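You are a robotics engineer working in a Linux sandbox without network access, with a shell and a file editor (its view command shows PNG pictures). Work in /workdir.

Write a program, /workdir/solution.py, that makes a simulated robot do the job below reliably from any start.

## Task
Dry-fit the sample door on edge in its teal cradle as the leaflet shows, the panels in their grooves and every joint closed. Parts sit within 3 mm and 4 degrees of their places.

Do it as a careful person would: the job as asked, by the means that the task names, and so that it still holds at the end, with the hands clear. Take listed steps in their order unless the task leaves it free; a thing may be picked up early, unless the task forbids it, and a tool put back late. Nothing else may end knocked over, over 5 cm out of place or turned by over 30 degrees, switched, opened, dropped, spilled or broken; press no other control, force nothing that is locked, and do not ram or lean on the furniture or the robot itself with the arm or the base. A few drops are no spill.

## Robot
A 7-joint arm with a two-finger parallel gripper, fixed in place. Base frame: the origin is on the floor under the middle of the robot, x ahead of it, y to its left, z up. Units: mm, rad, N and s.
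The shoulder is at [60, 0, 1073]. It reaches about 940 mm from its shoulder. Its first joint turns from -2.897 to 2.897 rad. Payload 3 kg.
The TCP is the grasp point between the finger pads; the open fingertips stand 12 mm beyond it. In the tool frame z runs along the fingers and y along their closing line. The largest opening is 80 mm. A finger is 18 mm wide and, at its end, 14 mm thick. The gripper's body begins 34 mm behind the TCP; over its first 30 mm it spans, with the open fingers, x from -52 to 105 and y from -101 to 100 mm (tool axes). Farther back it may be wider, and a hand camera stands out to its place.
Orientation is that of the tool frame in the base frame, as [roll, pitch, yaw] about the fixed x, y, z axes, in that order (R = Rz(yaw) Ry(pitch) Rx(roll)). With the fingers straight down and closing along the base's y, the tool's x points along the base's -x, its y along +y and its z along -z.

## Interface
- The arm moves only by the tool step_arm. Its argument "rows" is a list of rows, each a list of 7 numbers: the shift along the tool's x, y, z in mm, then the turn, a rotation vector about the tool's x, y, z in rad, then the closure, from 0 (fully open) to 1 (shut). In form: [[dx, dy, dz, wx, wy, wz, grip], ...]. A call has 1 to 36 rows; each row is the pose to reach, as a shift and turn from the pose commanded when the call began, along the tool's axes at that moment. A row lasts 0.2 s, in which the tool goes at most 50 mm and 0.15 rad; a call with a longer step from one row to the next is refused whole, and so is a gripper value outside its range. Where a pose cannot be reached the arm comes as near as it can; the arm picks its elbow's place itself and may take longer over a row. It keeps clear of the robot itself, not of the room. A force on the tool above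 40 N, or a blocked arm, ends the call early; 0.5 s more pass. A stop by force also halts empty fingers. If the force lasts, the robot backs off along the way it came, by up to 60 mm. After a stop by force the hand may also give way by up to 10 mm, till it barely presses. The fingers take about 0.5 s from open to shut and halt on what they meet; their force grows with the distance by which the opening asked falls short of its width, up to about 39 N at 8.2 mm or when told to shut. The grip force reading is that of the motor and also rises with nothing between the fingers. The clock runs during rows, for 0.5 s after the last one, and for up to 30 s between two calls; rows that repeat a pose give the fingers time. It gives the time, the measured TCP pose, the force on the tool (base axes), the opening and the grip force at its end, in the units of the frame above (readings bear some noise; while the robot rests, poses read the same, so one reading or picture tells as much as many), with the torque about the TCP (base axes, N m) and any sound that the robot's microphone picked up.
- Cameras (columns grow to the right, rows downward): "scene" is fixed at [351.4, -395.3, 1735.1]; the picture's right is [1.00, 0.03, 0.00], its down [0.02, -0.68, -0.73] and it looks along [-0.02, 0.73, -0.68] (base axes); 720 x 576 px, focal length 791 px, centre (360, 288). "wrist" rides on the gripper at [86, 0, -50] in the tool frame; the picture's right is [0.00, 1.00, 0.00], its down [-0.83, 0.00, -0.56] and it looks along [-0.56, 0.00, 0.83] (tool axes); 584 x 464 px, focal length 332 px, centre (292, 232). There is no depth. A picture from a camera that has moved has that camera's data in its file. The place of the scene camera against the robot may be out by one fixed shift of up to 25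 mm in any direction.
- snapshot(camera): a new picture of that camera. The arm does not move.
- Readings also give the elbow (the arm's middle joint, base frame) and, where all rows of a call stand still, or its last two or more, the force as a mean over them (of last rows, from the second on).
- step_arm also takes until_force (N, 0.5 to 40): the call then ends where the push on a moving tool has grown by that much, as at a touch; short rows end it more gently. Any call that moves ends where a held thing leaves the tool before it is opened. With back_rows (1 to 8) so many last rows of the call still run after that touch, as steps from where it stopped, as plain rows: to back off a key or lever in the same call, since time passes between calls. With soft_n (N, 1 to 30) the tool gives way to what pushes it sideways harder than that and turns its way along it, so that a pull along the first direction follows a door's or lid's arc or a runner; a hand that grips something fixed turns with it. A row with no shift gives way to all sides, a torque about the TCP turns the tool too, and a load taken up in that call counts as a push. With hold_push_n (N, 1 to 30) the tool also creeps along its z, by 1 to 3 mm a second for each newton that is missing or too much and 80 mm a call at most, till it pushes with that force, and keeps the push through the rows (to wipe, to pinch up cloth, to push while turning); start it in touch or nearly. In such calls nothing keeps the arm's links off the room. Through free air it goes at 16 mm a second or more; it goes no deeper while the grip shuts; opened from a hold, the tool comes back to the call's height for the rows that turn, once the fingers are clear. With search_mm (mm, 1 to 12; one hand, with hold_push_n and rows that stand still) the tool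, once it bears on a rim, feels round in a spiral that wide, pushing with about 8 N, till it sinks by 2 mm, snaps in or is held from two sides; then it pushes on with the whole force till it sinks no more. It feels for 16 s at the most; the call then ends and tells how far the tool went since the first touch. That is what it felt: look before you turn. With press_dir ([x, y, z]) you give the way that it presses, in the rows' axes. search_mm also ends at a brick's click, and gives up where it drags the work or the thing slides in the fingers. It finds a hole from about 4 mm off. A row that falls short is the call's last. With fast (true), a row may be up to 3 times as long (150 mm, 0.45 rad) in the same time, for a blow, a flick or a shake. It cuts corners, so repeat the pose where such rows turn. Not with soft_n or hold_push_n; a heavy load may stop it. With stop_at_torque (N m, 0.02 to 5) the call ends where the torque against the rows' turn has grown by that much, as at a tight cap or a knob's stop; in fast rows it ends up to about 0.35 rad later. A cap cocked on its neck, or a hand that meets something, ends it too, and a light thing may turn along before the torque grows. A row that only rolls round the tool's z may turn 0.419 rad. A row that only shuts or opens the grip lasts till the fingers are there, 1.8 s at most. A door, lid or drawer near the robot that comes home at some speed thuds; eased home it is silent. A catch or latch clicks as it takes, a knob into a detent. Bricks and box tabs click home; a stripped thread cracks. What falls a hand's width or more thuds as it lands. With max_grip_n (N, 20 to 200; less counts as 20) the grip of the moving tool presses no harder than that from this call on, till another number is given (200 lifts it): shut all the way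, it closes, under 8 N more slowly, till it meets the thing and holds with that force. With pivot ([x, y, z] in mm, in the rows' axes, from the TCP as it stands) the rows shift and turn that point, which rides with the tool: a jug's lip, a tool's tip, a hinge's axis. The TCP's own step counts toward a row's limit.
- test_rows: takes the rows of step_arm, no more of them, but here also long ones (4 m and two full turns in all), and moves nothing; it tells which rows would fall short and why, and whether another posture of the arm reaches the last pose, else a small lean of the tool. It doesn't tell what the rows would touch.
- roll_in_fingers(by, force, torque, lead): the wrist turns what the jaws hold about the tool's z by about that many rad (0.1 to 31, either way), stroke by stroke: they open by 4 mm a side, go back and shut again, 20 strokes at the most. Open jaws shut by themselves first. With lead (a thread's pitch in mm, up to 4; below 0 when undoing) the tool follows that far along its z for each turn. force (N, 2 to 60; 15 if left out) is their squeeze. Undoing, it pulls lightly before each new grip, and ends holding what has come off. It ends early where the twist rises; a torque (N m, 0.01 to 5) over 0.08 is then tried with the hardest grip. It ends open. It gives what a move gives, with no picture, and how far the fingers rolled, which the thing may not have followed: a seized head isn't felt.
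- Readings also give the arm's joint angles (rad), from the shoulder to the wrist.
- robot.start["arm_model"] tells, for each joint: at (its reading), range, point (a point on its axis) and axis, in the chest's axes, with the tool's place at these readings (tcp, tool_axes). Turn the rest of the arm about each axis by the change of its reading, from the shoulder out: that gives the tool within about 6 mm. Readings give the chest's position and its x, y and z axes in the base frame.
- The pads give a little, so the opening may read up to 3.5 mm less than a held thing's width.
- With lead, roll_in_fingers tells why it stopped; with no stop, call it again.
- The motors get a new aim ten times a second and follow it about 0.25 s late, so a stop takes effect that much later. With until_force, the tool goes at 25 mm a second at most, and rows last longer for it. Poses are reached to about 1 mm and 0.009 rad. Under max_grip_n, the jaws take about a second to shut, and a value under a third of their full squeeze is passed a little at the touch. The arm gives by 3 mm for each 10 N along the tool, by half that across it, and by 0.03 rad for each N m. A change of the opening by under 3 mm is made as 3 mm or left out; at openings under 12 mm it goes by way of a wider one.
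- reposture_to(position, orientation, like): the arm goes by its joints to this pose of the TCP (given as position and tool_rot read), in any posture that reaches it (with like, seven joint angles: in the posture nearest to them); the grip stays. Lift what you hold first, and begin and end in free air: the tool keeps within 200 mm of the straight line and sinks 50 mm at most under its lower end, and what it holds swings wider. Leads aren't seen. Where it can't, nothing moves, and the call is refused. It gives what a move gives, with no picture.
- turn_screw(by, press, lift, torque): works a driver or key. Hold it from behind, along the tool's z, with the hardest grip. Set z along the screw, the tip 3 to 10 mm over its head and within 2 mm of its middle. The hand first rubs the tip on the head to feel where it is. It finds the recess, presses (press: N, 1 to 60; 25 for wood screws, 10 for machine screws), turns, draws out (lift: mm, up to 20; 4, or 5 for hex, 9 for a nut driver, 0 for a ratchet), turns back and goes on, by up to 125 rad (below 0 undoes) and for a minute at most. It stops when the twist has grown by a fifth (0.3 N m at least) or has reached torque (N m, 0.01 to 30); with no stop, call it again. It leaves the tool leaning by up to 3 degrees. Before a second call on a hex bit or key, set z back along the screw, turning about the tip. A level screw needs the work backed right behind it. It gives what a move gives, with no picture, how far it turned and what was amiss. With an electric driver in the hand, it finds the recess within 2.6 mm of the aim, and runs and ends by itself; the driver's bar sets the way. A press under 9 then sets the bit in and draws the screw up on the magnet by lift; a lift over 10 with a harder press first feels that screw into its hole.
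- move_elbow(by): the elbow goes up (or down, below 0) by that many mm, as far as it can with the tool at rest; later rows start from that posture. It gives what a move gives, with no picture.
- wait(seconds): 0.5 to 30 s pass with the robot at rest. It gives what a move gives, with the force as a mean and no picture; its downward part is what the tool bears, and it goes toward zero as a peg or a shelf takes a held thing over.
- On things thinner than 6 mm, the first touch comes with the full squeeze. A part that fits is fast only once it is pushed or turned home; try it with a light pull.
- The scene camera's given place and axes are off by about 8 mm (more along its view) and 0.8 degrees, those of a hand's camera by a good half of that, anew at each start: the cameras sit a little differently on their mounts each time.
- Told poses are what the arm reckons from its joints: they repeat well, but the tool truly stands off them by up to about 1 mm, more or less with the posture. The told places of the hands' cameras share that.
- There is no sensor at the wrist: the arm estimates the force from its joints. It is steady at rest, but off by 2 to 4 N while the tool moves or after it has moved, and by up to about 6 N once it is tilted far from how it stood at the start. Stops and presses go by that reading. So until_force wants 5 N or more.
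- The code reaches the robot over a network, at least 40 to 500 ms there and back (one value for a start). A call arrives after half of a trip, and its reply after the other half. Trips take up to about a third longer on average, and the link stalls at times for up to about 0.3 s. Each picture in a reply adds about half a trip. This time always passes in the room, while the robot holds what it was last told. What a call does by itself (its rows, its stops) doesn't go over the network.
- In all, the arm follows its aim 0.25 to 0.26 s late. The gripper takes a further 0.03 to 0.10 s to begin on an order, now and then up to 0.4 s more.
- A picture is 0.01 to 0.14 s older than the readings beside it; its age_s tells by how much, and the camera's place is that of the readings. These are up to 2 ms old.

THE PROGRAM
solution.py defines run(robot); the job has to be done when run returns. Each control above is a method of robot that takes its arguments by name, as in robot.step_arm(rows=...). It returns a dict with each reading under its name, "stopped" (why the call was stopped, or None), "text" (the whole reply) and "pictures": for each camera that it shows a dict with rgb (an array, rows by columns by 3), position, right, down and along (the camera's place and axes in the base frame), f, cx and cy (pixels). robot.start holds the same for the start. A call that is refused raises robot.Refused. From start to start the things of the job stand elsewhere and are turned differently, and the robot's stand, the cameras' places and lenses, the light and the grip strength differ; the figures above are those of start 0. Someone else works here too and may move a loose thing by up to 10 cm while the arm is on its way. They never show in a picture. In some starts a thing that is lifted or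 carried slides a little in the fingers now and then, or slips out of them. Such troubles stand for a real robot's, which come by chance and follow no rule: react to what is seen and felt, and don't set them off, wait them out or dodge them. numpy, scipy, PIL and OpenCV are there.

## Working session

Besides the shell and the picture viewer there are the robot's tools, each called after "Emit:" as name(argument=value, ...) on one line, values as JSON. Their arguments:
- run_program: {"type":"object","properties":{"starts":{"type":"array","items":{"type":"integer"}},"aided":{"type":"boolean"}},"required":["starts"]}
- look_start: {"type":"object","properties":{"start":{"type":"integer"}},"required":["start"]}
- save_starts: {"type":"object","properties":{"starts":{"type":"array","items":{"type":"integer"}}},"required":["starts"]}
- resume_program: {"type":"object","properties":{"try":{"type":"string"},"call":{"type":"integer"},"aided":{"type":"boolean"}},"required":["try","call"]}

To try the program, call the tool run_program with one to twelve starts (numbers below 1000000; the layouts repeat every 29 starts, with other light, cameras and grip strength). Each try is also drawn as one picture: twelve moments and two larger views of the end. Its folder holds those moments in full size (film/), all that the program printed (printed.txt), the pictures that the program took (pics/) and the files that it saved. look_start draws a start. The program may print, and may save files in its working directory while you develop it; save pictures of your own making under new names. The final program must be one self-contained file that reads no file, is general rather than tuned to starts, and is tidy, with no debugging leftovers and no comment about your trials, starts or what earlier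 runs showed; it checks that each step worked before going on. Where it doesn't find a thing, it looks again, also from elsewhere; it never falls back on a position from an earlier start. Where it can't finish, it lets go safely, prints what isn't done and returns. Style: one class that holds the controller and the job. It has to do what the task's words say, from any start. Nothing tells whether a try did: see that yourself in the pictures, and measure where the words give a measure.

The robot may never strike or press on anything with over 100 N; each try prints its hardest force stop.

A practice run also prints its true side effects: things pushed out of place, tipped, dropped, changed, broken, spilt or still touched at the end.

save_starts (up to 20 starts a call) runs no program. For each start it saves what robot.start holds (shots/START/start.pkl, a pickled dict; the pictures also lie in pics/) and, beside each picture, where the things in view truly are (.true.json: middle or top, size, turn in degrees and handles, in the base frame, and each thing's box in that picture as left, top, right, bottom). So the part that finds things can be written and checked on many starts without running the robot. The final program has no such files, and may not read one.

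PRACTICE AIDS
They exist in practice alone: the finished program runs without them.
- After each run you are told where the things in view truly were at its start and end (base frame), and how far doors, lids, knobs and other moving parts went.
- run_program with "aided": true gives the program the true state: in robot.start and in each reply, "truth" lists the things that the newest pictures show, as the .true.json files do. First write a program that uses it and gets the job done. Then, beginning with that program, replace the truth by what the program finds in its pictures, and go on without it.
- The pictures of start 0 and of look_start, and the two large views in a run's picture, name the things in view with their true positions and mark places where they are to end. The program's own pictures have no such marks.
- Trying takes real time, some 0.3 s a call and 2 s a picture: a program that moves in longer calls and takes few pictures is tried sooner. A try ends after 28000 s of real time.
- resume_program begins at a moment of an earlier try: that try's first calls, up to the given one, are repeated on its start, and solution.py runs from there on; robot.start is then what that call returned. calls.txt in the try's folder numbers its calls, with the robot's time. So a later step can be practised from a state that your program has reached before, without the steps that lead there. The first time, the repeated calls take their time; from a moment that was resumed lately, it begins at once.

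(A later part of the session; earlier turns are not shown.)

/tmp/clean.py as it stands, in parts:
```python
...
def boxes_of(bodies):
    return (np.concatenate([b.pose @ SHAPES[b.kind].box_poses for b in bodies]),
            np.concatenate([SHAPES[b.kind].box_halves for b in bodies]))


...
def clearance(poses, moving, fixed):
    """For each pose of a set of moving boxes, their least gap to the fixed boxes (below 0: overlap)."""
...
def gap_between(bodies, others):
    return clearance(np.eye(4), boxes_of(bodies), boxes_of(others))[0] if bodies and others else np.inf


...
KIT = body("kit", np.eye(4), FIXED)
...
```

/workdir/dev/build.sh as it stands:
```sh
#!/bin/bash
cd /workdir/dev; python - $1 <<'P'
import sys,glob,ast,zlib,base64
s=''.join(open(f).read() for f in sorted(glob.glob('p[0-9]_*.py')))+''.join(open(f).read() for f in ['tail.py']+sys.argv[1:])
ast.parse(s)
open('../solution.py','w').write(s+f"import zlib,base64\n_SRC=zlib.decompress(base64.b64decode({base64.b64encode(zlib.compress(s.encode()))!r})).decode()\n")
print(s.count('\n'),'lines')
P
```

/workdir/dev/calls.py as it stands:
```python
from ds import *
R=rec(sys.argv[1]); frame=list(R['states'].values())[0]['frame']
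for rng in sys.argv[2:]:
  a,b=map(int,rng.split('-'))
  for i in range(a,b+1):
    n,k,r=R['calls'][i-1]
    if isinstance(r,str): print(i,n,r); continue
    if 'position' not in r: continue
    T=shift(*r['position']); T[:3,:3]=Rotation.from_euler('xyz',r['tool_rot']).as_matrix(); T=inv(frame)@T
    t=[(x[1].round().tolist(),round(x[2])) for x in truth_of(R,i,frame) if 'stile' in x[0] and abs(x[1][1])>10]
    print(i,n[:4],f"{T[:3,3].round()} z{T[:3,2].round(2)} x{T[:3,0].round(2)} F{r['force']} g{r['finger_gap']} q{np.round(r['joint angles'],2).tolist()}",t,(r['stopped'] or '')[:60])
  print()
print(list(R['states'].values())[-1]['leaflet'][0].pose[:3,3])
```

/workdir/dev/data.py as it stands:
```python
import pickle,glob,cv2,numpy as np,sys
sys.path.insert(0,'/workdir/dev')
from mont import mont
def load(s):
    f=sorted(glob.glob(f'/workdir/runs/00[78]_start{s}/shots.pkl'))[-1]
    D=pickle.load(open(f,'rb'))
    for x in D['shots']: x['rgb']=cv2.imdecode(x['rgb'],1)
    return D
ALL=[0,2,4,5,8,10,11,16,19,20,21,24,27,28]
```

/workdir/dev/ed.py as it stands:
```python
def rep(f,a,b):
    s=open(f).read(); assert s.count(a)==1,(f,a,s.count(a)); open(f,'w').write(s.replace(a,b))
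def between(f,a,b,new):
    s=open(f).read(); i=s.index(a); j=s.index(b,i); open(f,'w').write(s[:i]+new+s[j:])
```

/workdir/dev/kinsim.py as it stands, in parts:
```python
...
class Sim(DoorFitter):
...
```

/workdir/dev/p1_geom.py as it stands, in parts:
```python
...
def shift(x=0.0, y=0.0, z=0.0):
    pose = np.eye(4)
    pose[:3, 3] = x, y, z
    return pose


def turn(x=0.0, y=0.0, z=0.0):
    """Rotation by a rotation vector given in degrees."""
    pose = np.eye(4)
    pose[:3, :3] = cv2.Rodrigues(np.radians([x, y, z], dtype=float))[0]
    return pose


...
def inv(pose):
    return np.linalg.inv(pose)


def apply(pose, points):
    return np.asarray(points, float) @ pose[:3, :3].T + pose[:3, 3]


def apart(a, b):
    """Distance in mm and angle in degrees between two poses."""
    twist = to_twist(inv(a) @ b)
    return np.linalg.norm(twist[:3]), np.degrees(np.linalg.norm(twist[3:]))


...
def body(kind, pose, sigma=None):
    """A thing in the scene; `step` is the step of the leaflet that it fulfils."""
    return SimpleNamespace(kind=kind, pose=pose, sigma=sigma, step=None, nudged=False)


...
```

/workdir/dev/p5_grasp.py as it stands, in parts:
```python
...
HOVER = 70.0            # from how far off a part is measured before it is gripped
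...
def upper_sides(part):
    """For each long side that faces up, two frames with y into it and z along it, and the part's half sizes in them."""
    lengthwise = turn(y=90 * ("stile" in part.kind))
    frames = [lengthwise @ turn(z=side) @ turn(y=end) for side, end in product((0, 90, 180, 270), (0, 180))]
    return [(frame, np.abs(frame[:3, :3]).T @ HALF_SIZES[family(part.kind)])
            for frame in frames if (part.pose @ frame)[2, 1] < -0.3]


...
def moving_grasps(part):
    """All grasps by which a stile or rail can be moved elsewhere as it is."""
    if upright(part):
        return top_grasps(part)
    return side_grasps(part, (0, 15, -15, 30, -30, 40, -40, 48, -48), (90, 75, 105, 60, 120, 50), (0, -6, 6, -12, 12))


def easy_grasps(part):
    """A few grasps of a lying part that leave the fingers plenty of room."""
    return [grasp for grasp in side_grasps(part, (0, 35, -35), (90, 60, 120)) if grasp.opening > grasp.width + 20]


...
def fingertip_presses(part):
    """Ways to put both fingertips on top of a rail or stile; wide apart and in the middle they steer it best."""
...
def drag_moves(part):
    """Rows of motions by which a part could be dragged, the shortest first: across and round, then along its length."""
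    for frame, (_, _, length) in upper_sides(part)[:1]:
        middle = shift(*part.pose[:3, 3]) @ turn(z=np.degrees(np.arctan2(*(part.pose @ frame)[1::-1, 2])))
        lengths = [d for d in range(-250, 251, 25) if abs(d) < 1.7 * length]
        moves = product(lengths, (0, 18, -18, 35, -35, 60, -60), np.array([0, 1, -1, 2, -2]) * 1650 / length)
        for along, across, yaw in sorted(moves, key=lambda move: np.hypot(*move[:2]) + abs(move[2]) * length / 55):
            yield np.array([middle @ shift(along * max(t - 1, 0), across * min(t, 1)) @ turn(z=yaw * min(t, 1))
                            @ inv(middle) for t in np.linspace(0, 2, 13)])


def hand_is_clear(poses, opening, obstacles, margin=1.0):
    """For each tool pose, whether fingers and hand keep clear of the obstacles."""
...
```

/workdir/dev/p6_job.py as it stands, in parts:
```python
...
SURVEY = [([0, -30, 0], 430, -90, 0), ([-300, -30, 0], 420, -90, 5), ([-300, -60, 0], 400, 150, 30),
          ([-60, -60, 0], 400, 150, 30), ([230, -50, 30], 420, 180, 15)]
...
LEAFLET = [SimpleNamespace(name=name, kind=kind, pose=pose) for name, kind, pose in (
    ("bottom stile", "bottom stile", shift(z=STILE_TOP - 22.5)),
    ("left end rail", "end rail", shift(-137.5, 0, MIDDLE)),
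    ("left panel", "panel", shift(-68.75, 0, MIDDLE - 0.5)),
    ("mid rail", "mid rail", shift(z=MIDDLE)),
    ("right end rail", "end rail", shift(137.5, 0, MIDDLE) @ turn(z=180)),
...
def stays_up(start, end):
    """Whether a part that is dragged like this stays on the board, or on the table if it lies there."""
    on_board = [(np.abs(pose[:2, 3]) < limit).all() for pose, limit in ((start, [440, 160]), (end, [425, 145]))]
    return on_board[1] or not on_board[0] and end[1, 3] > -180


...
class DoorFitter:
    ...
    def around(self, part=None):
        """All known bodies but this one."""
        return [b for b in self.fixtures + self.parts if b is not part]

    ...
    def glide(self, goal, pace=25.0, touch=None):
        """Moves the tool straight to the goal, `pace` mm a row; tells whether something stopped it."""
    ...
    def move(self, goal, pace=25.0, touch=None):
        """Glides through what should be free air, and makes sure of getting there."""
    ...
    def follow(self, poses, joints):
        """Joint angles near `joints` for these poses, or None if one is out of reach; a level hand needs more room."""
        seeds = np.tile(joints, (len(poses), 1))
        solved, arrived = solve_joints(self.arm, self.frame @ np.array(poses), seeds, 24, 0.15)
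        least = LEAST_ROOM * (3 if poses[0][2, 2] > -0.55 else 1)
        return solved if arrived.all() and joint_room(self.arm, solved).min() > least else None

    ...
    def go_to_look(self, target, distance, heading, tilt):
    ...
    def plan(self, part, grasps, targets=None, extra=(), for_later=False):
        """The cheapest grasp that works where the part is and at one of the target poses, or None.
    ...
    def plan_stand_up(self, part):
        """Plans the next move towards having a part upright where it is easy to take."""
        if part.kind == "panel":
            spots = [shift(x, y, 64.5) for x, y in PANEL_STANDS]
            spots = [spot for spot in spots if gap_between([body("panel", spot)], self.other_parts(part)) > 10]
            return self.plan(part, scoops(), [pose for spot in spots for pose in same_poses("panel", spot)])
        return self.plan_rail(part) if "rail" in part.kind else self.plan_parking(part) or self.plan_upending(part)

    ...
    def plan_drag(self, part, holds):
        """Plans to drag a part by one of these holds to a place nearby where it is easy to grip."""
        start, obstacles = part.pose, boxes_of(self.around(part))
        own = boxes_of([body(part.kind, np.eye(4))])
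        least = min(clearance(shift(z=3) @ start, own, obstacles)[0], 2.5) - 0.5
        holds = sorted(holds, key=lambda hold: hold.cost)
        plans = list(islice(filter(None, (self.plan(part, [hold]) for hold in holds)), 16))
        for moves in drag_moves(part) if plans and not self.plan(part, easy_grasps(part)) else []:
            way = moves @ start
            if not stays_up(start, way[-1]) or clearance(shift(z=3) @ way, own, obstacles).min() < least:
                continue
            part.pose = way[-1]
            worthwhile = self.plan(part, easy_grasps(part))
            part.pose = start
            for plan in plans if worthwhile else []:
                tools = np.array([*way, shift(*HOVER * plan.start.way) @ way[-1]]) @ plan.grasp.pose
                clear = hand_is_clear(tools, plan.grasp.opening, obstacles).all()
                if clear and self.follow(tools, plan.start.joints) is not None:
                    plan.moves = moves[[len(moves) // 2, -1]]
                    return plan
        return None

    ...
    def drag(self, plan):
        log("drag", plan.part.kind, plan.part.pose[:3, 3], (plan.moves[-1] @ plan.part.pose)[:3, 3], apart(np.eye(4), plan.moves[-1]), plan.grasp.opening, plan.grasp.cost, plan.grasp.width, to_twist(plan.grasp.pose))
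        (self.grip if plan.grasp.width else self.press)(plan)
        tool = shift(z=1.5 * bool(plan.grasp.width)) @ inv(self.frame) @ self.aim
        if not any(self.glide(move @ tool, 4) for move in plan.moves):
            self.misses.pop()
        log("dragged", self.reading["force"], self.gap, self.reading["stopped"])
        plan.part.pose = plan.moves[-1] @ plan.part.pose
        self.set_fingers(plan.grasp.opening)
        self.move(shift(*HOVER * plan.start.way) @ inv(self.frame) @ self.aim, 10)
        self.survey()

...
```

```bash
cd /workdir && for d in runs/02[2-9]_* runs/030_*; do n=$(grep -c " drag " $d/log.txt 2>/dev/null); s=${d##*start}; if [ "${n:-0}" -gt 0 ]; then echo "$d layout $((s%29)) drags $n  $(grep END $d/log.txt)"; grep " drag " $d/log.txt | cut -c1-150 | head -4; fi; done
```

```text
runs/022_start122 layout 6 drags 2  293 END  0
53 drag end rail [-295.1 126.1 9.5] [-277.4 143.7 9.5] [25 30] 12 0.37
80 drag end rail [-279.2 142 9.1] [-254.2 142 9.1] [25 0] 22 0.03
runs/022_start123 layout 7 drags 1  264 END  0
53 drag end rail [-290.2 118.4 9.2] [-307.9 100.7 9.2] [25 0] 56 -2.6
runs/023_start129 layout 13 drags 2  517 END  3
316 drag top stile [119.8 94.4 9.1] [169.8 94.4 9.1] [50 0] 12 -0.13
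381 drag top stile [162.8 108.7 9.3] [180.5 91 9.3] [25 0] 22 -0.63
runs/023_start131 layout 15 drags 2  426 END  3
55 drag mid rail [-336.2 -13.4 9.2] [-311.2 -13.4 9.2] [25 0] 56 -3.1
251 drag end rail [21.7 -56.4 19.3] [21.7 -81.4 19.3] [25 0] 56 -3.1
runs/023_start134 layout 18 drags 1  674 END  8
526 drag end rail [-85.9 103.2 9.7] [-175.9 103.2 9.7] [90 30] 56 -3.1
runs/024_start142 layout 26 drags 1  441 END  2
184 drag top stile [216.6 95 21.3] [126.6 95 21.3] [90 0] 56 -3.7
runs/025_start151 layout 6 drags 1  282 END  0
52 drag end rail [-295.4 126.2 10.1] [-277.7 143.9 10.1] [25 30] 12 0.37
runs/025_start152 layout 7 drags 1  278 END  0
51 drag end rail [-290.2 118.4 9.2] [-307.8 100.7 9.2] [25 0] 56 -2.6
runs/026_start156 layout 11 drags 2  654 END bottom stile, left end rail, left panel, mid rail, right end rail, right panel, top stile 10
339 drag top stile [45.7 83 9.4] [195.8 100.7 9.4] [151.1 0] 56 -3.4 [0 -22.4 -6.9 -76.6 -76.6 -64.3]
385 drag top stile [140.6 102.1 9] [215.6 102.8 9] [75 0] 56 -3.4 [0 -22.4 -6.9 -76.6 -76.6 -64.3]
runs/026_start160 layout 15 drags 5  660 END  2
54 drag mid rail [-336.2 -13.3 9.4] [-311.2 -12.7 9.4] [25 0] 56 -3.1 [-4.5 23.4 -0 -20.5 -116.4 116.4]
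298 drag top stile [7.2 77.9 21.1] [32.2 112.9 21.1] [43 0] 56 -3.7 [-0 0 34 127.3 127.3 -0]
328 drag top stile [7.8 94.6 10] [158.6 103.9 10] [151.1 0] 12 -0.13 [3.2 23.4 -3.2 62.4 -113.5 98]
373 drag top stile [140.2 105.3 9.5] [166.8 120.9 9.5] [30.8 0] 56 -3.1 [0 23.4 -4.5 83.7 83.7 -58.6]
runs/026_start161 layout 16 drags 1  502 END top stile 8
291 drag top stile [61.9 80 8.6] [188.2 109.8 8.6] [129.8 0] 22 0.01 [-130 23.4 -4.5 83.7 83.7 -58.6]
runs/026_start162 layout 17 drags 3  582 END  2
274 drag top stile [62.4 86.7 8.7] [237.4 104.6 8.7] [175.9 10.3] 22 -0.32 [-130 -22.4 -6.9 -76.6 -76.6 -64.3]
317 drag top stile [100.4 88.1 8.5] [250.4 106 8.5] [151.1 0] 22 0.01 [130 -23.4 4.5 -54.3 -54.3 -77.6]
396 drag top stile [50.1 -73.6 9.1] [50 -133.6 9.1] [60 0] 56 -3.4 [-0 -22.4 6.9 -61.9 61.9 73.7]
runs/026_start163 layout 18 drags 12  1006 END top stile 12
256 drag top stile [114.7 82.5 20.6] [164.7 82.7 20.6] [50 0] 56 -3.7 [-0 0 34 127.3 127.3 -0]
322 drag top stile [69.2 64.1 22.2] [169.3 81.9 22.2] [101.6 0] 56 -3.4 [-0 -6.9 35.4 122.1 122.1 -10.7]
352 drag top stile [37.8 65.4 23.5] [163.3 98.4 23.5] [129.8 0] 56 -3.4 [-0 6.9 35.4 -122.1 122.1 10.7]
380 drag top stile [88.2 63.4 19.2] [163.5 80.4 19.2] [77.1 0] 56 -3.4 [-0 6.9 35.4 -122.1 122.1 10.7]
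runs/026_start164 layout 19 drags 2  529 END  2
271 drag top stile [46 87.6 9.9] [171.2 104.6 9.9] [126.3 0] 56 -3.4 [0 -22.4 -6.9 -76.6 -76.6 -64.3]
349 drag top stile [129.6 -59.7 18.1] [135.1 -76.9 18.1] [18 10.3] 56 -3.1 [-0 -23.4 4.5 -54.3 54.3 77.6]
runs/026_start165 layout 20 drags 6  746 END top stile 10
266 drag top stile [44.9 84.5 9.7] [170.2 100.3 9.7] [126.3 0] 22 -0.32 [-130 22.4 -6.9 76.6 -76.6 64.3]
308 drag top stile [109 124.8 9.3] [157.8 113.8 9.3] [50 10.3] 22 -0.65 [-130 21 -0 69.3 -69.3 69.3]
348 drag top stile [120.1 130.9 9.3] [169.6 124.1 9.3] [50 0] 56 -3.7 [-0 21 -0 69.3 -69.3 69.3]
374 drag top stile [120.1 131 9.2] [169.6 124.1 9.2] [50 0] 22 -0.65 [-130 21 -0 69.3 -69.3 69.3]
runs/026_start166 layout 21 drags 8  796 END  4
297 drag top stile [97.7 62.6 18.6] [97.9 122.6 18.6] [60 0] 22 -0.32 [130 -6.9 35.4 122.1 -122.1 10.7]
324 drag top stile [96.5 83.5 9.3] [171.9 99.5 9.3] [77.1 0] 56 -3.4 [-0 22.4 -6.9 76.6 -76.6 64.3]
367 drag top stile [101.1 92.8 8.9] [151.5 109.5 8.9] [53.1 0] 56 -3.4 [-0 22.4 -6.9 76.6 -76.6 64.3]
410 drag top stile [103.5 104.2 8.8] [153.5 105.5 8.8] [50 0] 56 -3.4 [0 -22.4 -6.9 -76.6 -76.6 -64.3]
runs/026_start167 layout 22 drags 16  915 END top stile 11
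264 drag top stile [84.7 77.5 20.7] [59.5 112.3 20.7] [43 0] 56 -3.7 [-0 0 34 127.3 127.3 -0]
294 drag top stile [83.3 87.7 9.5] [158.2 106.2 9.5] [77.1 0] 56 -3.4 [0 -22.4 -6.9 -76.6 -76.6 -64.3]
336 drag top stile [95.4 100.3 8.8] [145.4 102.9 8.8] [50 0] 56 -3.4 [0 -22.4 -6.9 -76.6 -76.6 -64.3]
377 drag top stile [101.8 100.8 8.7] [151.8 103.3 8.7] [50 0] 56 -3.4 [0 -22.4 -6.9 -76.6 -76.6 -64.3]
runs/026_start168 layout 23 drags 1  375 END top stile 8
100 drag top stile [-1.2 143.2 8.9] [248.8 143.5 8.9] [250 0] 56 -3.7 [-0 -21 -0 -69.3 69.3 69.3]
runs/027_start177 layout 3 drags 1  686 END right end rail, right panel, top stile 13
102 drag top stile [150.5 144 8.7] [275.9 128.3 8.7] [158.7 10.3] 56 -3.7 0 [-0 -21 -0 -69.3 69.3 69.3]
runs/027_start180 layout 6 drags 2  304 END  0
52 drag end rail [-295.4 126.2 10.1] [-307 140 10.1] [336.4 60] 12 0.37 0 [-0.55 -24.1 0.55 -69 7.9 57.9]
79 drag end rail [-300.9 139 9.7] [-300.9 139 9.7] [171.6 30] 22 0.15 0 [-0.78 -24.1 -25 -86.9 -27.4 27.4]
runs/028_start181 layout 7 drags 3  354 END  1
52 drag end rail [-290.1 118.5 9.1] [-289.1 136.4 9.1] [147.6 30] 12 0.32 0 [-3.2 -23.4 21.8 -91.8 -50.5 -20.4]
80 drag end rail [-292.3 124.1 9.2] [-269.5 103.4 9.2] [30.8 0] 12 0.32 0 [-3.2 -23.4 21.8 -62.4 113.5 98]
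304 drag top stile [59.3 66.2 21.1] [109.1 126.3 21.1] [78.1 0] 46 2.3 19 [143 0 12.5 -0 -155 0]
runs/028_start183 layout 9 drags 2  541 END  3
245 drag top stile [1.9 65.2 21] [52.3 124.9 21] [78.1 0] 56 -3.4 0 [-0 -6.9 35.4 122.1 122.1 -10.7]
273 drag top stile [2 90.9 9.4] [152.4 105.4 9.4] [151.1 0] 56 -3.4 0 [-0 22.4 -6.9 76.6 -76.6 64.3]
runs/028_start184 layout 10 drags 1  381 END  1
268 drag top stile [61.5 80.4 9.4] [161.2 100.1 9.4] [101.6 0] 56 -3.4 0 [0 -22.4 -6.9 -76.6 -76.6 -64.3]
runs/028_start185 layout 11 drags 2  386 END  1
227 drag top stile [71.2 57.2 20.4] [171.1 92.6 20.4] [105.9 0] 56 -3.1 0 [-0 -4.5 36.4 116.4 116.4 -20.5]
258 drag top stile [71 82.7 10] [-154.2 97.5 10] [225.7 0] 56 -3.4 0 [0 -22.4 -6.9 -76.6 -76.6 -64.3]
runs/028_start186 layout 12 drags 1  408 END  3
343 drag top stile [82.6 55.8 20.1] [57.8 115.9 20.1] [65 0] 46 1.5 19 [143 0 6.5 -0 -155 0]
runs/028_start187 layout 13 drags 2  458 END  2
305 drag top stile [9.2 79 21.5] [34.1 114.1 21.5] [43 0] 56 -3.7 0 [-0 0 34 127.3 127.3 -0]
333 drag top stile [10.2 91.8 9.8] [160.4 108.7 9.8] [151.1 0] 56 -3.4 0 [0 -22.4 -6.9 -76.6 -76.6 -64.3]
runs/028_start189 layout 15 drags 2  390 END  1
52 drag mid rail [-336.4 -13.5 9.5] [-311.4 -12.8 9.5] [25 0] 56 -3.1 0 [-4.5 23.4 -0 -20.5 -116.4 116.4]
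296 drag top stile [45.5 81.4 8.6] [170.6 98.9 8.6] [126.3 0] 56 -3.4 0 [0 -22.4 -6.9 -76.6 -76.6 -64.3]
runs/028_start190 layout 16 drags 3  422 END  3
310 drag top stile [8 84.7 21.9] [158 83.9 21.9] [150 0] 56 -3.7 0 [-0 0 34 127.3 127.3 -0]
340 drag top stile [50.8 85.9 21.4] [150.8 84.9 21.4] [100 0] 56 -3.7 0 [-0 0 34 127.3 -127.3 0]
370 drag top stile [99.4 87.2 21] [200.1 120 21] [105.9 0] 46 0.5 19 [-120 -0 6.5 175.7 0 39]
runs/029_start192 layout 18 drags 1  375 END  2
207 drag mid rail [-66.5 -89.5 9.4] [-72.2 -106.6 9.4] [18 0] 56 -3.7 0 [-0 -21 0 -0 127.3 127.3]
runs/030_start209 layout 6 drags 10  509 END  1
51 drag end rail [-295.1 125.9 9.5] [-295.1 125.9 9.5] [320.8 60] 12 0.82 0 [-0.55 -24.1 -25.5 -95.9 -61.9 -8.4]
79 drag end rail [-301.4 138.7 9.4] [-301.4 138.7 9.4] [331.7 60] 12 0.37 0 [-0.55 -24.1 -0.55 -95.9 -61.9 -8.4]
104 drag end rail [-302.5 139.2 9.2] [-302.5 139.2 9.2] [333 60] 12 0.37 0 [-0.55 -24.1 -0.55 -95.9 -61.9 -8.4]
129 drag end rail [-303 140.4 9.5] [-303 140.4 9.5] [333.9 60] 12 0.37 0 [-0.55 -24.1 -0.55 -95.9 -61.9 -8.4]
runs/030_start210 layout 7 drags 2  295 END  0
52 drag end rail [-290.1 118.5 9] [-289 136.4 9] [147.6 30] 12 0.32 0 [-3.2 -23.4 21.8 -91.8 -50.5 -20.4]
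81 drag end rail [-291.8 126.2 9.1] [-270 104.5 9.1] [30.8 0] 12 0.32 0 [-3.2 -23.4 21.8 -62.4 113.5 98]
```

```bash
cd /workdir && sed -n 45,60p runs/030_start209/log.txt | cut -c1-260; grep -nE "pick|stock" runs/030_start209/log.txt | cut -c1-420 | sed -n 1,3p;  grep -nE "pick" runs/030_start209/log.txt | cut -c1-220; ls runs/030_start209 runs/030_start209/film | head -30
```

```text
154 drag end rail [-303 141.1 9.3] [-303 141.1 9.3] [334.3 60] 12 0.37 0 [-0.55 -24.1 -0.55 -95.9 -61.9 -8.4]
156 hover end rail 0.76 [-0.39 -0.36 0.33 -0.7 -0.14 -1] [-302.8 141.6 9.7]
162 dragged [1.5 -1.9 7.7] 12.1 None
167 inspect bottom stile 0.69 [-0.08 -0.12 32.5] 0.04 True
179 stock [bot[-0 -0 32]0.65 top[218 95 22]0.73 mid[-275 -124 10]0.70 pan[311 51 63]0.70 end[-305 143 9]0.67 end[-165 -150 10]0.67 pan[311 -60 64]0.62]
179 STEP left end rail
179 drag end rail [-305 143.2 9.2] [-296.4 109.3 9.2] [196.9 30] 56 -2.6 0 [-0.78 -24.1 0 33.8 -107.3 -107.3]
181 hover end rail 0.6 [-0.74 -1 0.49 -0.12 -0.36 -1.7] [-304.8 144 10.3]
187 dragged [1.1 2.1 6.1] 56.1 None
191 inspect bottom stile 0.68 [-0.06 -0.04 32.5] 0.06 True
203 stock [bot[-0 -0 32]0.65 mid[-275 -124 10]0.70 top[218 95 21]0.70 end[-165 -150 10]0.68 pan[311 51 63]0.68 end[-303 140 9]0.67 pan[311 -60 64]0.63]
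203 STEP left end rail
203 drag end rail [-303.4 139.9 9.2] [-299.7 122.3 9.2] [184.6 30] 56 -2.6 0 [-0.78 -24.1 0 33.8 -107.3 -107.3]
205 hover end rail 0.61 [-0.67 -1.2 0.47 -0.04 -0.02 -1.4] [-303.1 140.6 10.4]
211 dragged [3.3 0.8 5.1] 56.1 None
216 inspect bottom stile 0.7 [-0.06 -0.04 32.5] 0.05 True
2:12 stock [top[0 111 21]0.81 mid[-275 -124 10]0.70 pan[311 51 63]0.70 end[-295 126 9]0.69 end[-165 -150 10]0.66 bot[93 -155 22]0.65 pan[311 -60 64]0.63]
4:12 pick bottom stile 0 41 [93.4 -155.3 22.4] [0 0 4.5 180 0 0] [0 0 32.5] 0
13:34 pick top stile 0.42 41 [0.39 110.6 20.9] [0 0 9.5 180 0 0] [216 95 22.5] 0
4:12 pick bottom stile 0 41 [93.4 -155.3 22.4] [0 0 4.5 180 0 0] [0 0 32.5] 0
13:34 pick top stile 0.42 41 [0.39 110.6 20.9] [0 0 9.5 180 0 0] [216 95 22.5] 0
81:300 pick end rail 6.7 60 [-308.7 124.3 8.7] [0 -9 40 -90.7 90.7 52.4] [0 -118 9.5] 0
89:320 pick end rail 0.83 72 [0 -118 9.5] [-0 6.5 -40 35.2 -35.2 84.9] [-137.5 0 110] 0
99:344 pick panel 0 28 [311.1 50.8 63] [0 0 40.5 180 0 0] [-68.8 0 109.5] 0
110:365 pick mid rail 3.2 72 [-274.9 -124 10] [0 -9 -40 -42.9 -42.9 -82.4] [55 0 110] 0
120:393 pick mid rail 1.3 72 [-256.6 -150.2 9.8] [0 -6.5 40 -97.5 97.5 45.5] [55 0 110] 0
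132:419 pick mid rail 0 41 [56.6 0.08 110] [0 0 37 180 0 0] [0 0 110] 0
144:441 pick end rail 0 72 [-159.4 -152.3 10] [0 4 40 100.8 100.8 -41.8] [137.5 0 110] 0
157:464 pick panel 0 28 [310.6 -60.4 64] [0 0 40.5 180 0 0] [68.8 0 109.5] 0
171:486 pick top stile 0.75 41 [218 95.7 21.2] [0 0 4.5 177 0 0] [0 0 187.5] 3
runs/030_start209:
calls.txt
film
film.png
log.txt
pics
printed.txt
rec.pkl
solution.py

runs/030_start209/film:
00_0s.png
01_23s.png
02_73s.png
03_98s.png
04_150s.png
05_217s.png
06_316s.png
07_430s.png
08_584s.png
09_730s.png
10_1021s.png
11_1228s.png
```

```bash
cd /workdir/dev && mkdir -p bak7 && cp p[0-9]_*.py bak7/ && python - <<'P'
from ed import *
rep('p5_grasp.py','''    """Rows of motions by which a part could be dragged, the shortest first: across and round, then along its length."""''',
'''    """Rows of motions by which a part could be dragged, the surest first: across and round, then along its length."""''')
rep('p5_grasp.py','abs(move[2]) * length / 55):','abs(move[2]) * length / 20):')
rep('p6_job.py','''        plans = list(islice(filter(None, (self.plan(part, [hold]) for hold in holds)), 16))
''','''        plans = (self.plan(part, [hold]) for hold in holds)
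        plans = list(islice((plan for plan in plans if plan and plan.cost < plan.grasp.cost + 3), 16))
''')
rep('p6_job.py','''        if not any(self.glide(move @ tool, 4) for move in plan.moves):
            self.misses.pop()
''','''        for move in plan.moves:
            if self.glide(move @ tool, 4):
                break
''')
P
cat lib.py | head -20; (timeout 500 python kinsim.py 6 15 > k1.txt 2>&1 &) ; timeout 500 python kinsim.py 7 20 > k2.txt 2>&1; sleep 5; cat k1.txt k2.txt
```

```text
import sys,os,time,glob
os.environ.setdefault('OMP_NUM_THREADS','1')
sys.path.insert(0,'/workdir/dev')
for f in sorted(glob.glob('/workdir/dev/p[0-9]_*.py')): exec(compile(open(f).read(),f,'exec'))
from data import *
np.set_printoptions(suppress=True,linewidth=200,precision=2)
def draw(view,things,others=[],sc=1,col=(255,0,255)):
    im=cv2.resize(view.image.clip(0,255).astype(np.uint8),None,fx=sc,fy=sc,interpolation=cv2.INTER_CUBIC)
    for t in things:
        P=apply(t.pose,SHAPES[t.kind].points);u=project(view,P)[~hidden(view,P,things+others)]
        for a in u[in_frame(view,u)]: cv2.circle(im,tuple(np.round(((a+.5)*sc-.5)*8).astype(int)),6,col,-1,cv2.LINE_AA,3)
    return im
def calib(D):
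    V=[make_view(x,np.eye(4),x['tool']) for x in D['shots'][:5]]
    m=mount_from_pads(V)
    V=[make_view(x,np.eye(4),x['tool'],80,m) for x in D['shots'][:5]]
    sc,k=find_cradle(V[0],[60,0],732)
    kit=body('kit',k,[20,20,10,.01,.01,3])
    fit(V[:1],[kit],[],[10,7,5,3]);fit(V,[kit],[],[12,9,6])
    fit(V,[kit],[],[6,5,4,3,2,1.5,1.5],True,True)
7 61 47 bot0.8 top0.0 drag:end[ 74. -22.   0.]0w0 end0.0 end0.8 pan0.0 mid3.3 mid0.0 end0.8 pan0.0 top0.0 
20 30 43 bot3.5 top0.8 end9.3 end0.8 pan0.0 mid4.7 mid0.0 end0.8 pan0.0 top0.0 
```

```bash
cd /workdir/dev && sleep 60; cat k1.txt; ps aux | grep kinsim | head -3
```

```text
6 118 55 bot0.0 top0.0 drag:end[-12.  14.   0.]60w0 SHORT end1.0 end0.0 pan0.0 mid0.8 mid0.0 end3.8 end0.8 pan0.0 top0.0 
15 37 48 bot0.0 top0.0 drag:mid[25.  0.  0.]0w0 end3.2 pan0.0 mid1.3 mid0.8 mid0.0 end0.8 pan0.0 top0.0 
agent    14856  0.0  0.0   4320  2692 ?        S    02:03   0:00 grep kinsim
```

View /workdir/runs/030_start209/film.png

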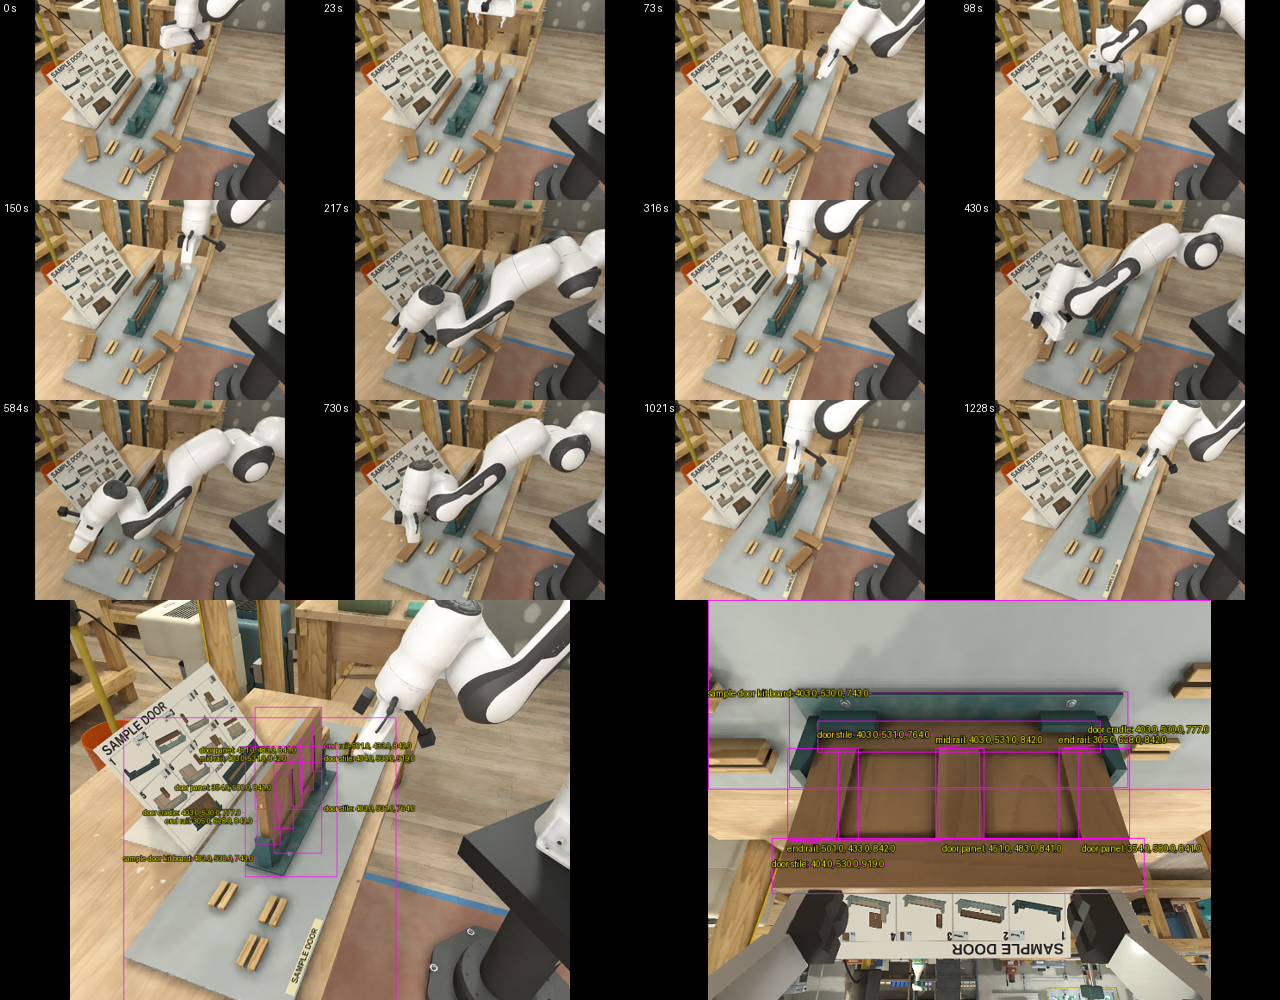

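```bash
cd /workdir/dev && cat > t120.py <<'P'
from kinsim import *
import lib
f=Sim(int(sys.argv[1])); f.go_to_look(*SURVEY[-1])
for p in f.parts:
    if p.kind=='bottom stile': p.pose=LEAFLET[0].pose
    if p.kind=='top stile': p.pose=shift(216,95,22.5)
part=min((p for p in f.parts if 'rail' in p.kind),key=lambda p:np.linalg.norm(p.pose[:2,3]-[-295,126]))
print(part.pose, f.fixtures[2].pose)
start=part.pose; obstacles=boxes_of(f.around(part)); own=boxes_of([body(part.kind,np.eye(4))])
print('clear',[ (b.kind, gap_between([part],[b])) for b in f.around(part)])
least=min(clearance(shift(z=3)@start,own,obstacles)[0],2.5)-.5
holds=sorted(fingertip_presses(part),key=lambda h:h.cost)
plans=[p for p in (f.plan(part,[h]) for h in holds) if p]
print(len(holds),[(p.grasp.opening,round(p.cost,1)) for p in plans])
t=time.time()
for moves in drag_moves(part):
    if time.time()-t>200: break
    way=moves@start
    ang=apart(start,way[-1])[1]
    if ang>35: continue
    if not stays_up(start,way[-1]) or clearance(shift(z=3)@way,own,obstacles).min()<least: continue
    part.pose=way[-1]; w=f.plan(part,easy_grasps(part)); part.pose=start
    ok=[]
    for plan in plans:
        tools=np.array([*way,shift(*HOVER*plan.start.way)@way[-1]])@plan.grasp.pose
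        if hand_is_clear(tools,plan.grasp.opening,obstacles).all() and f.follow(tools,plan.start.joints) is not None: ok.append(plan.grasp.opening)
    print((way[-1]-start)[:2,3].round(),round(ang),bool(w),ok,flush=True)
P
timeout 500 python t120.py 6 2>&1 | head -70
```

```text
[[   0.64    0.     -0.77 -294.93]
 [  -0.77    0.     -0.64  126.17]
 [   0.      1.      0.      9.5 ]
 [   0.      0.      0.      1.  ]] [[  1.    -0.02   0.     9.92]
 [  0.02   1.    -0.   175.21]
 [ -0.     0.     1.   -11.  ]
 [  0.     0.     0.     1.  ]]
clear [('kit', np.float64(-3.367778697655221e-15)), ('table', np.float64(12.0)), ('leaflet', np.float64(40.808752907112314)), ('bottom stile', np.float64(153.60434555838958)), ('top stile', np.float64(293.4851396028356)), ('end rail', np.float64(220.7365040129376)), ('mid rail', np.float64(129.79691047098626)), ('panel', np.float64(491.9315862122423)), ('panel', np.float64(492.63869299342883))]
216 [(56, np.float64(-2.6)), (22, np.float64(0.2)), (12, np.float64(0.4)), (12, np.float64(0.4)), (12, np.float64(0.8)), (12, np.float64(0.8)), (12, np.float64(0.8)), (12, np.float64(0.8)), (12, np.float64(0.8)), (12, np.float64(1.3)), (12, np.float64(1.3)), (12, np.float64(1.3))]
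[ 0. -0.] 0 False [56, 22, 12, 12, 12, 12, 12, 12, 12, 12, 12, 12]
[-12.  14.] 0 False [56, 22, 12, 12, 12]
[19. 16.] 0 False [56, 22, 12, 12, 12, 12, 12, 12, 12, 12, 12]
[-19. -16.] 0 False [56, 22, 12, 12, 12, 12, 12, 12, 12, 12, 12]
[-31.  -2.] 0 False [56, 22, 12, 12, 12]
[-42.  11.] 0 False []
[-38. -32.] 0 False [56, 22, 12, 12, 12, 12, 12, 12, 12, 12, 12]
[-50. -18.] 0 False [56, 22, 12, 12, 12]
[-61.  -5.] 0 False []
[-57. -48.] 0 False [56, 22, 12, 12, 12, 12, 12, 12, 12, 12, 12]
[-69. -34.] 0 False [56, 22, 12, 12, 12]
[-77.  14.] 0 False []
[0. 0.] 30 False [56, 22]
[-80. -21.] 0 False []
[-96.  -2.] 0 False []
[ 12. -14.] 30 False [56, 22, 12, 12, 12]
[-12.  14.] 30 False [22, 12, 12, 12, 12, 12, 12]
[-12.  14.] 30 False [56]
[19. 16.] 30 False [56, 22]
[-19. -16.] 30 False [56, 22]
[31.  2.] 30 False [56, 22, 12, 12, 12]
[ -8. -30.] 30 False [56, 22, 12, 12, 12]
[-31.  -2.] 30 False [22, 12, 12, 12, 12, 12, 12]
[-31.  -2.] 30 False [56]
[ 22. -27.] 30 False [22, 12, 12, 12, 12, 12, 12, 12]
[ 42. -11.] 30 False [22, 12, 12, 12, 12]
[-42.  11.] 30 False [12, 12, 12, 12]
[-42.  11.] 30 False []
[-38. -32.] 30 False [56, 22]
[50. 18.] 30 False [56, 22, 12]
[-50. -18.] 30 False [22, 12, 12, 12, 12, 12, 12]
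[-50. -18.] 30 False [56]
[61.  5.] 30 False [12, 12, 12]
[-61.  -5.] 30 False [12, 12, 12, 12]
[-61.  -5.] 30 False []
[-69. -34.] 30 False [22, 12, 12, 12, 12, 12, 12]
[-69. -34.] 30 False [56]
[-77.  14.] 30 False []
[-77.  14.] 30 False []
[-80. -21.] 30 False [12, 12, 12, 12]
[-80. -21.] 30 False []
[-96.  -2.] 30 False []
[-96.  -2.] 30 False []
```

```bash
cd /workdir/dev && cat > t121.py <<'P'
from kinsim import *
import lib
f=Sim(int(sys.argv[1])); f.go_to_look(*SURVEY[-1])
for p in f.parts:
    if p.kind=='bottom stile': p.pose=LEAFLET[0].pose
    if p.kind=='top stile': p.pose=shift(216,95,22.5)
part=min((p for p in f.parts if 'rail' in p.kind),key=lambda p:np.linalg.norm(p.pose[:2,3]-[-295,126]))
start=part.pose; obstacles=boxes_of(f.around(part)); own=boxes_of([body(part.kind,np.eye(4))])
print('shoulder',apply(inv(f.frame),f.arm.points[0]))
for b,h in zip(*boxes_of([KIT])):
    if b[0,3]<-150: print(b[:3,3].round(),h.round())
least=min(clearance(shift(z=3)@start,own,obstacles)[0],2.5)-.5
t=time.time()
for moves in drag_moves(part):
    if time.time()-t>400: break
    way=moves@start
    ang=apart(start,way[-1])[1]
    if ang>5: continue
    if not stays_up(start,way[-1]) or clearance(shift(z=3)@way,own,obstacles).min()<least: continue
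    part.pose=way[-1]; w=f.plan(part,moving_grasps(part)); u=f.plan_stand_up(part); part.pose=start
    print((way[-1]-start)[:2,3].round(),round(ang),w and (round(w.cost,1),w.grasp.opening),u and u.cost,flush=True)
P
timeout 500 python t121.py 6 2>&1 | head -50
```

```text
shoulder [ 132.16 -617.43  341.1 ]
[-169.    0.   50.] [ 9. 16. 40.]
[-270.  -71.    6.] [30.  7.  6.]
[-270.  -49.    6.] [30.  7.  6.]
[-360.  -71.    6.] [30.  7.  6.]
[-360.  -49.    6.] [30.  7.  6.]
[-270.   39.    6.] [30.  7.  6.]
[-270.   61.    6.] [30.  7.  6.]
[ 0. -0.] 0 None None
[-12.  14.] 0 None None
[19. 16.] 0 None None
[-19. -16.] 0 None None
[-31.  -2.] 0 None None
[-42.  11.] 0 None None
[-38. -32.] 0 None None
[-50. -18.] 0 None None
[-61.  -5.] 0 None None
[-57. -48.] 0 None None
[-69. -34.] 0 None None
[-77.  14.] 0 None None
[-80. -21.] 0 None None
[-96.  -2.] 0 None None
```

```bash
cd /workdir/dev && cat ds.py | head -40; python calls.py 030_start209 181-189 2>&1 | cut -c1-260; ls ../runs/030_start209/pics | wc -l
```

```text
from lib import *
import replay as RP, copy, re, lib
lib.log=lambda *a:0
def rec(run): return pickle.load(open(RP.rundir(run)+'/rec.pkl','rb'))
def view_of(R,i):
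    S=R['states'][i]; p=RP.decode(R['calls'][i-1][2])['pictures']['wrist']
    v=make_view(p,S['frame'],S['tool'],S['gap'],S['mount']); v.error=S['error']; v.camera=v.told@v.error@v.mount
    return v
def truth_of(R,i,frame):
    t=R['calls'][i-1][2].get('truth') or []; t=t['things'] if isinstance(t,dict) else t
    return truth(dict(truth=t),frame)
def fitter(R,i):
    S=copy.deepcopy(R['states'][i]); f=DoorFitter.__new__(DoorFitter)
    f.__dict__.update(DoorFitter(SimpleNamespace(start=R['start'])).__dict__)
    j=i-1
    while isinstance(R['calls'][j][2],str) or 'position' not in R['calls'][j][2]: j-=1
    f.reading=R['calls'][j][2]
    for k in 'frame mount parts held errand gripped in_hand aim bias closure'.split(): setattr(f,k,S.get(k))
    f.fixtures=[KIT,TABLE]+S['leaflet']
    for p in f.parts:
        if p.step: p.step=next(s for s in LEAFLET if s.name==p.step.name)
    return f
def runs(*pre): return [os.path.basename(d) for a in pre for d in sorted(glob.glob(f'/workdir/runs/{a}*'))]
182 step [-305.  144.  103.] z[-0.14  0.58 -0.8 ] x[-0.2   0.78  0.6 ] F[0.5, 1.3, 0.9] g56.1 q[1.37, 1.22, -0.1, 0.95, -0.28, 0.38, -2.58] [] 
183 step [-305.  144.   47.] z[-0.14  0.56 -0.82] x[-0.22  0.79  0.57] F[0.6, -0.1, 1.3] g56.1 q[1.34, 1.4, -0.07, 0.75, -0.28, 0.42, -2.62] [] 
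184 step [-306.  145.   35.] z[-0.14  0.56 -0.82] x[-0.21  0.79  0.57] F[1.5, -1.9, 2.4] g56.1 q[1.34, 1.47, -0.06, 0.65, -0.27, 0.45, -2.63] [] stopped in row 10: the force on the tool changed by as much 
185 step [-306.  146.   35.] z[-0.15  0.56 -0.82] x[-0.21  0.79  0.58] F[1.0, -3.0, 8.5] g55.9 q[1.34, 1.47, -0.06, 0.65, -0.27, 0.44, -2.63] [] 
186 step [-298.  111.   35.] z[ 0.16  0.56 -0.81] x[0.21 0.79 0.58] F[2.0, 2.8, 5.5] g56.1 q[1.55, 1.35, -0.35, 0.87, -0.3, 0.62, -1.92] [] 
187 step [-298.  111.   35.] z[ 0.15  0.56 -0.82] x[0.21 0.79 0.58] F[1.1, 2.1, 6.1] g56.1 q[1.55, 1.35, -0.35, 0.86, -0.3, 0.62, -1.92] [] 
188 step [-296.  111.  100.] z[ 0.16  0.55 -0.82] x[0.21 0.79 0.57] F[0.1, 0.6, -0.7] g56.1 q[1.56, 1.18, -0.34, 1.01, -0.32, 0.64, -1.96] [] 
189 step [-296.  111.  100.] z[ 0.16  0.55 -0.82] x[0.21 0.79 0.57] F[0.6, 0.6, -0.6] g80.1 q[1.56, 1.17, -0.33, 1.02, -0.32, 0.64, -1.96] [] 

[ 11.81 174.   -11.  ]
244
```

```bash
cd /workdir/dev && cp bak7/p6_job.py p6_job.py && python - <<'P'
from ed import *
between('p5_grasp.py','def drag_moves(part):','def hand_is_clear','''def drag_moves(part):
    """Rows of motions by which a part could be dragged, the surest first: straight, or across and then lengthwise."""
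    for frame, (_, _, length) in upper_sides(part)[:1]:
        middle = shift(*part.pose[:3, 3]) @ turn(z=np.degrees(np.arctan2(*(part.pose @ frame)[1::-1, 2])))
        lengths = [d for d in range(-250, 251, 25) if abs(d) < max(1.7 * length, 130)]
        moves = product(lengths, (0, 18, -18, 35, -35, 60, -60, 90, -90), np.array([0, 1, -1, 2, -2]) * 1650 / length)
        shares = np.linspace(0, 1, 13)
        routes = [(shares, shares), (np.maximum(2 * shares - 1, 0), np.minimum(2 * shares, 1))]
        for along, across, yaw in sorted(moves, key=lambda move: np.hypot(*move[:2]) + abs(move[2]) * length / 15):
            for route in routes if along and (across or yaw) else routes[:1]:
                yield np.array([middle @ shift(along * a, across * b) @ turn(z=yaw * b) @ inv(middle)
                                for a, b in zip(*route)])


''')
P
sed -n '/def drag_moves/,/def hand_is_clear/p' p5_grasp.py; timeout 500 python t120.py 6 2>&1 | grep -v "False" | head -40
```

```text
def drag_moves(part):
    """Rows of motions by which a part could be dragged, the surest first: straight, or across and then lengthwise."""
    for frame, (_, _, length) in upper_sides(part)[:1]:
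        middle = shift(*part.pose[:3, 3]) @ turn(z=np.degrees(np.arctan2(*(part.pose @ frame)[1::-1, 2])))
        lengths = [d for d in range(-250, 251, 25) if abs(d) < max(1.7 * length, 130)]
        moves = product(lengths, (0, 18, -18, 35, -35, 60, -60, 90, -90), np.array([0, 1, -1, 2, -2]) * 1650 / length)
        shares = np.linspace(0, 1, 13)
        routes = [(shares, shares), (np.maximum(2 * shares - 1, 0), np.minimum(2 * shares, 1))]
        for along, across, yaw in sorted(moves, key=lambda move: np.hypot(*move[:2]) + abs(move[2]) * length / 15):
            for route in routes if along and (across or yaw) else routes[:1]:
                yield np.array([middle @ shift(along * a, across * b) @ turn(z=yaw * b) @ inv(middle)
                                for a, b in zip(*route)])


def hand_is_clear(poses, opening, obstacles, margin=1.0):
[[   0.64    0.     -0.77 -294.93]
 [  -0.77    0.     -0.64  126.17]
 [   0.      1.      0.      9.5 ]
 [   0.      0.      0.      1.  ]] [[  1.    -0.02   0.     9.92]
 [  0.02   1.    -0.   175.21]
 [ -0.     0.     1.   -11.  ]
 [  0.     0.     0.     1.  ]]
clear [('kit', np.float64(-3.367778697655221e-15)), ('table', np.float64(12.0)), ('leaflet', np.float64(40.808752907112314)), ('bottom stile', np.float64(153.60434555838958)), ('top stile', np.float64(293.4851396028356)), ('end rail', np.float64(220.7365040129376)), ('mid rail', np.float64(129.79691047098626)), ('panel', np.float64(491.9315862122423)), ('panel', np.float64(492.63869299342883))]
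216 [(56, np.float64(-2.6)), (22, np.float64(0.2)), (12, np.float64(0.4)), (12, np.float64(0.4)), (12, np.float64(0.8)), (12, np.float64(0.8)), (12, np.float64(0.8)), (12, np.float64(0.8)), (12, np.float64(0.8)), (12, np.float64(1.3)), (12, np.float64(1.3)), (12, np.float64(1.3))]
[19. 16.] 30 True [22, 12, 12, 12, 12, 12, 12]
[50. 18.] 30 True [12, 12, 12, 12]
[-57. -48.] 30 True [56, 22, 12, 12, 12, 12, 12, 12, 12, 12, 12]
[-46. -62.] 30 True [56, 22, 12, 12, 12, 12, 12, 12, 12, 12, 12]
[-77. -64.] 30 True [56, 22, 12, 12, 12, 12, 12, 12, 12, 12, 12]
[-65. -78.] 30 True [56, 22, 12, 12, 12, 12, 12, 12, 12, 12]
[-54. -91.] 30 True [56, 22, 12, 12, 12, 12, 12, 12, 12, 12]
[-96. -80.] 30 True [56, 22, 12, 12, 12, 12, 12, 12, 12, 12, 12]
[-84. -94.] 30 True [56, 22, 12, 12, 12, 12, 12, 12, 12, 12, 12]
```

```bash
cd /workdir/dev && python - <<'P'
from ed import *
between('p5_grasp.py','def drag_moves(part):','def hand_is_clear','''def drag_moves(part):
    """Rows of motions by which a part could be dragged, straight or across and then lengthwise.

    The surest come first: short ones, and those that slide far for each turn, since fingertips can twist but little.
    """
    def effort(move):
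        distance, arc = np.hypot(*move[:2]), abs(move[2])
        return distance + 2 * arc + 200 * (distance < 2 * arc)

    shares = np.linspace(0, 1, 13)
    routes = [(shares, shares), (np.maximum(2 * shares - 1, 0), np.minimum(2 * shares, 1))]
    for frame, (_, _, length) in upper_sides(part)[:1]:
        middle = shift(*part.pose[:3, 3]) @ turn(z=np.degrees(np.arctan2(*(part.pose @ frame)[1::-1, 2])))
        lengths = [d for d in range(-250, 251, 25) if abs(d) < max(1.7 * length, 130)]
        moves = product(lengths, (0, 18, -18, 35, -35, 60, -60), (0, 29, -29, 58, -58))
        for along, across, arc in sorted(moves, key=effort):
            for route in routes if along and across else routes[:1]:
                yield np.array([middle @ shift(along * x, across * y) @ turn(z=np.degrees(arc / length) * share)
                                @ inv(middle) for x, y, share in zip(*route, shares)])


''')
P
(timeout 500 python kinsim.py 6 15 > k1.txt 2>&1 &) ; timeout 500 python kinsim.py 7 > k2.txt 2>&1; sleep 100; cat k1.txt k2.txt
```

```text
6 65 48 bot0.0 top0.0 drag:end[-57. -48.   0.]30w0 end0.8 end0.0 pan0.0 mid3.2 mid0.0 end0.0 pan0.0 top0.0 
15 33 48 bot0.0 top0.0 drag:mid[25.  0.  0.]0w0 end3.2 pan0.0 mid1.3 mid0.8 mid0.0 end0.8 pan0.0 top0.0 
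7 71 47 bot0.8 top0.0 drag:end[-51. -15.   0.]0w0 end4.8 end0.8 pan0.0 mid3.3 mid0.0 end0.8 pan0.0 top0.0 
```

```bash
cd /workdir/dev && ./build.sh && awk 'length>120' p[0-9]_*.py | grep -v "log(" | head
```

```text
1833 lines
```

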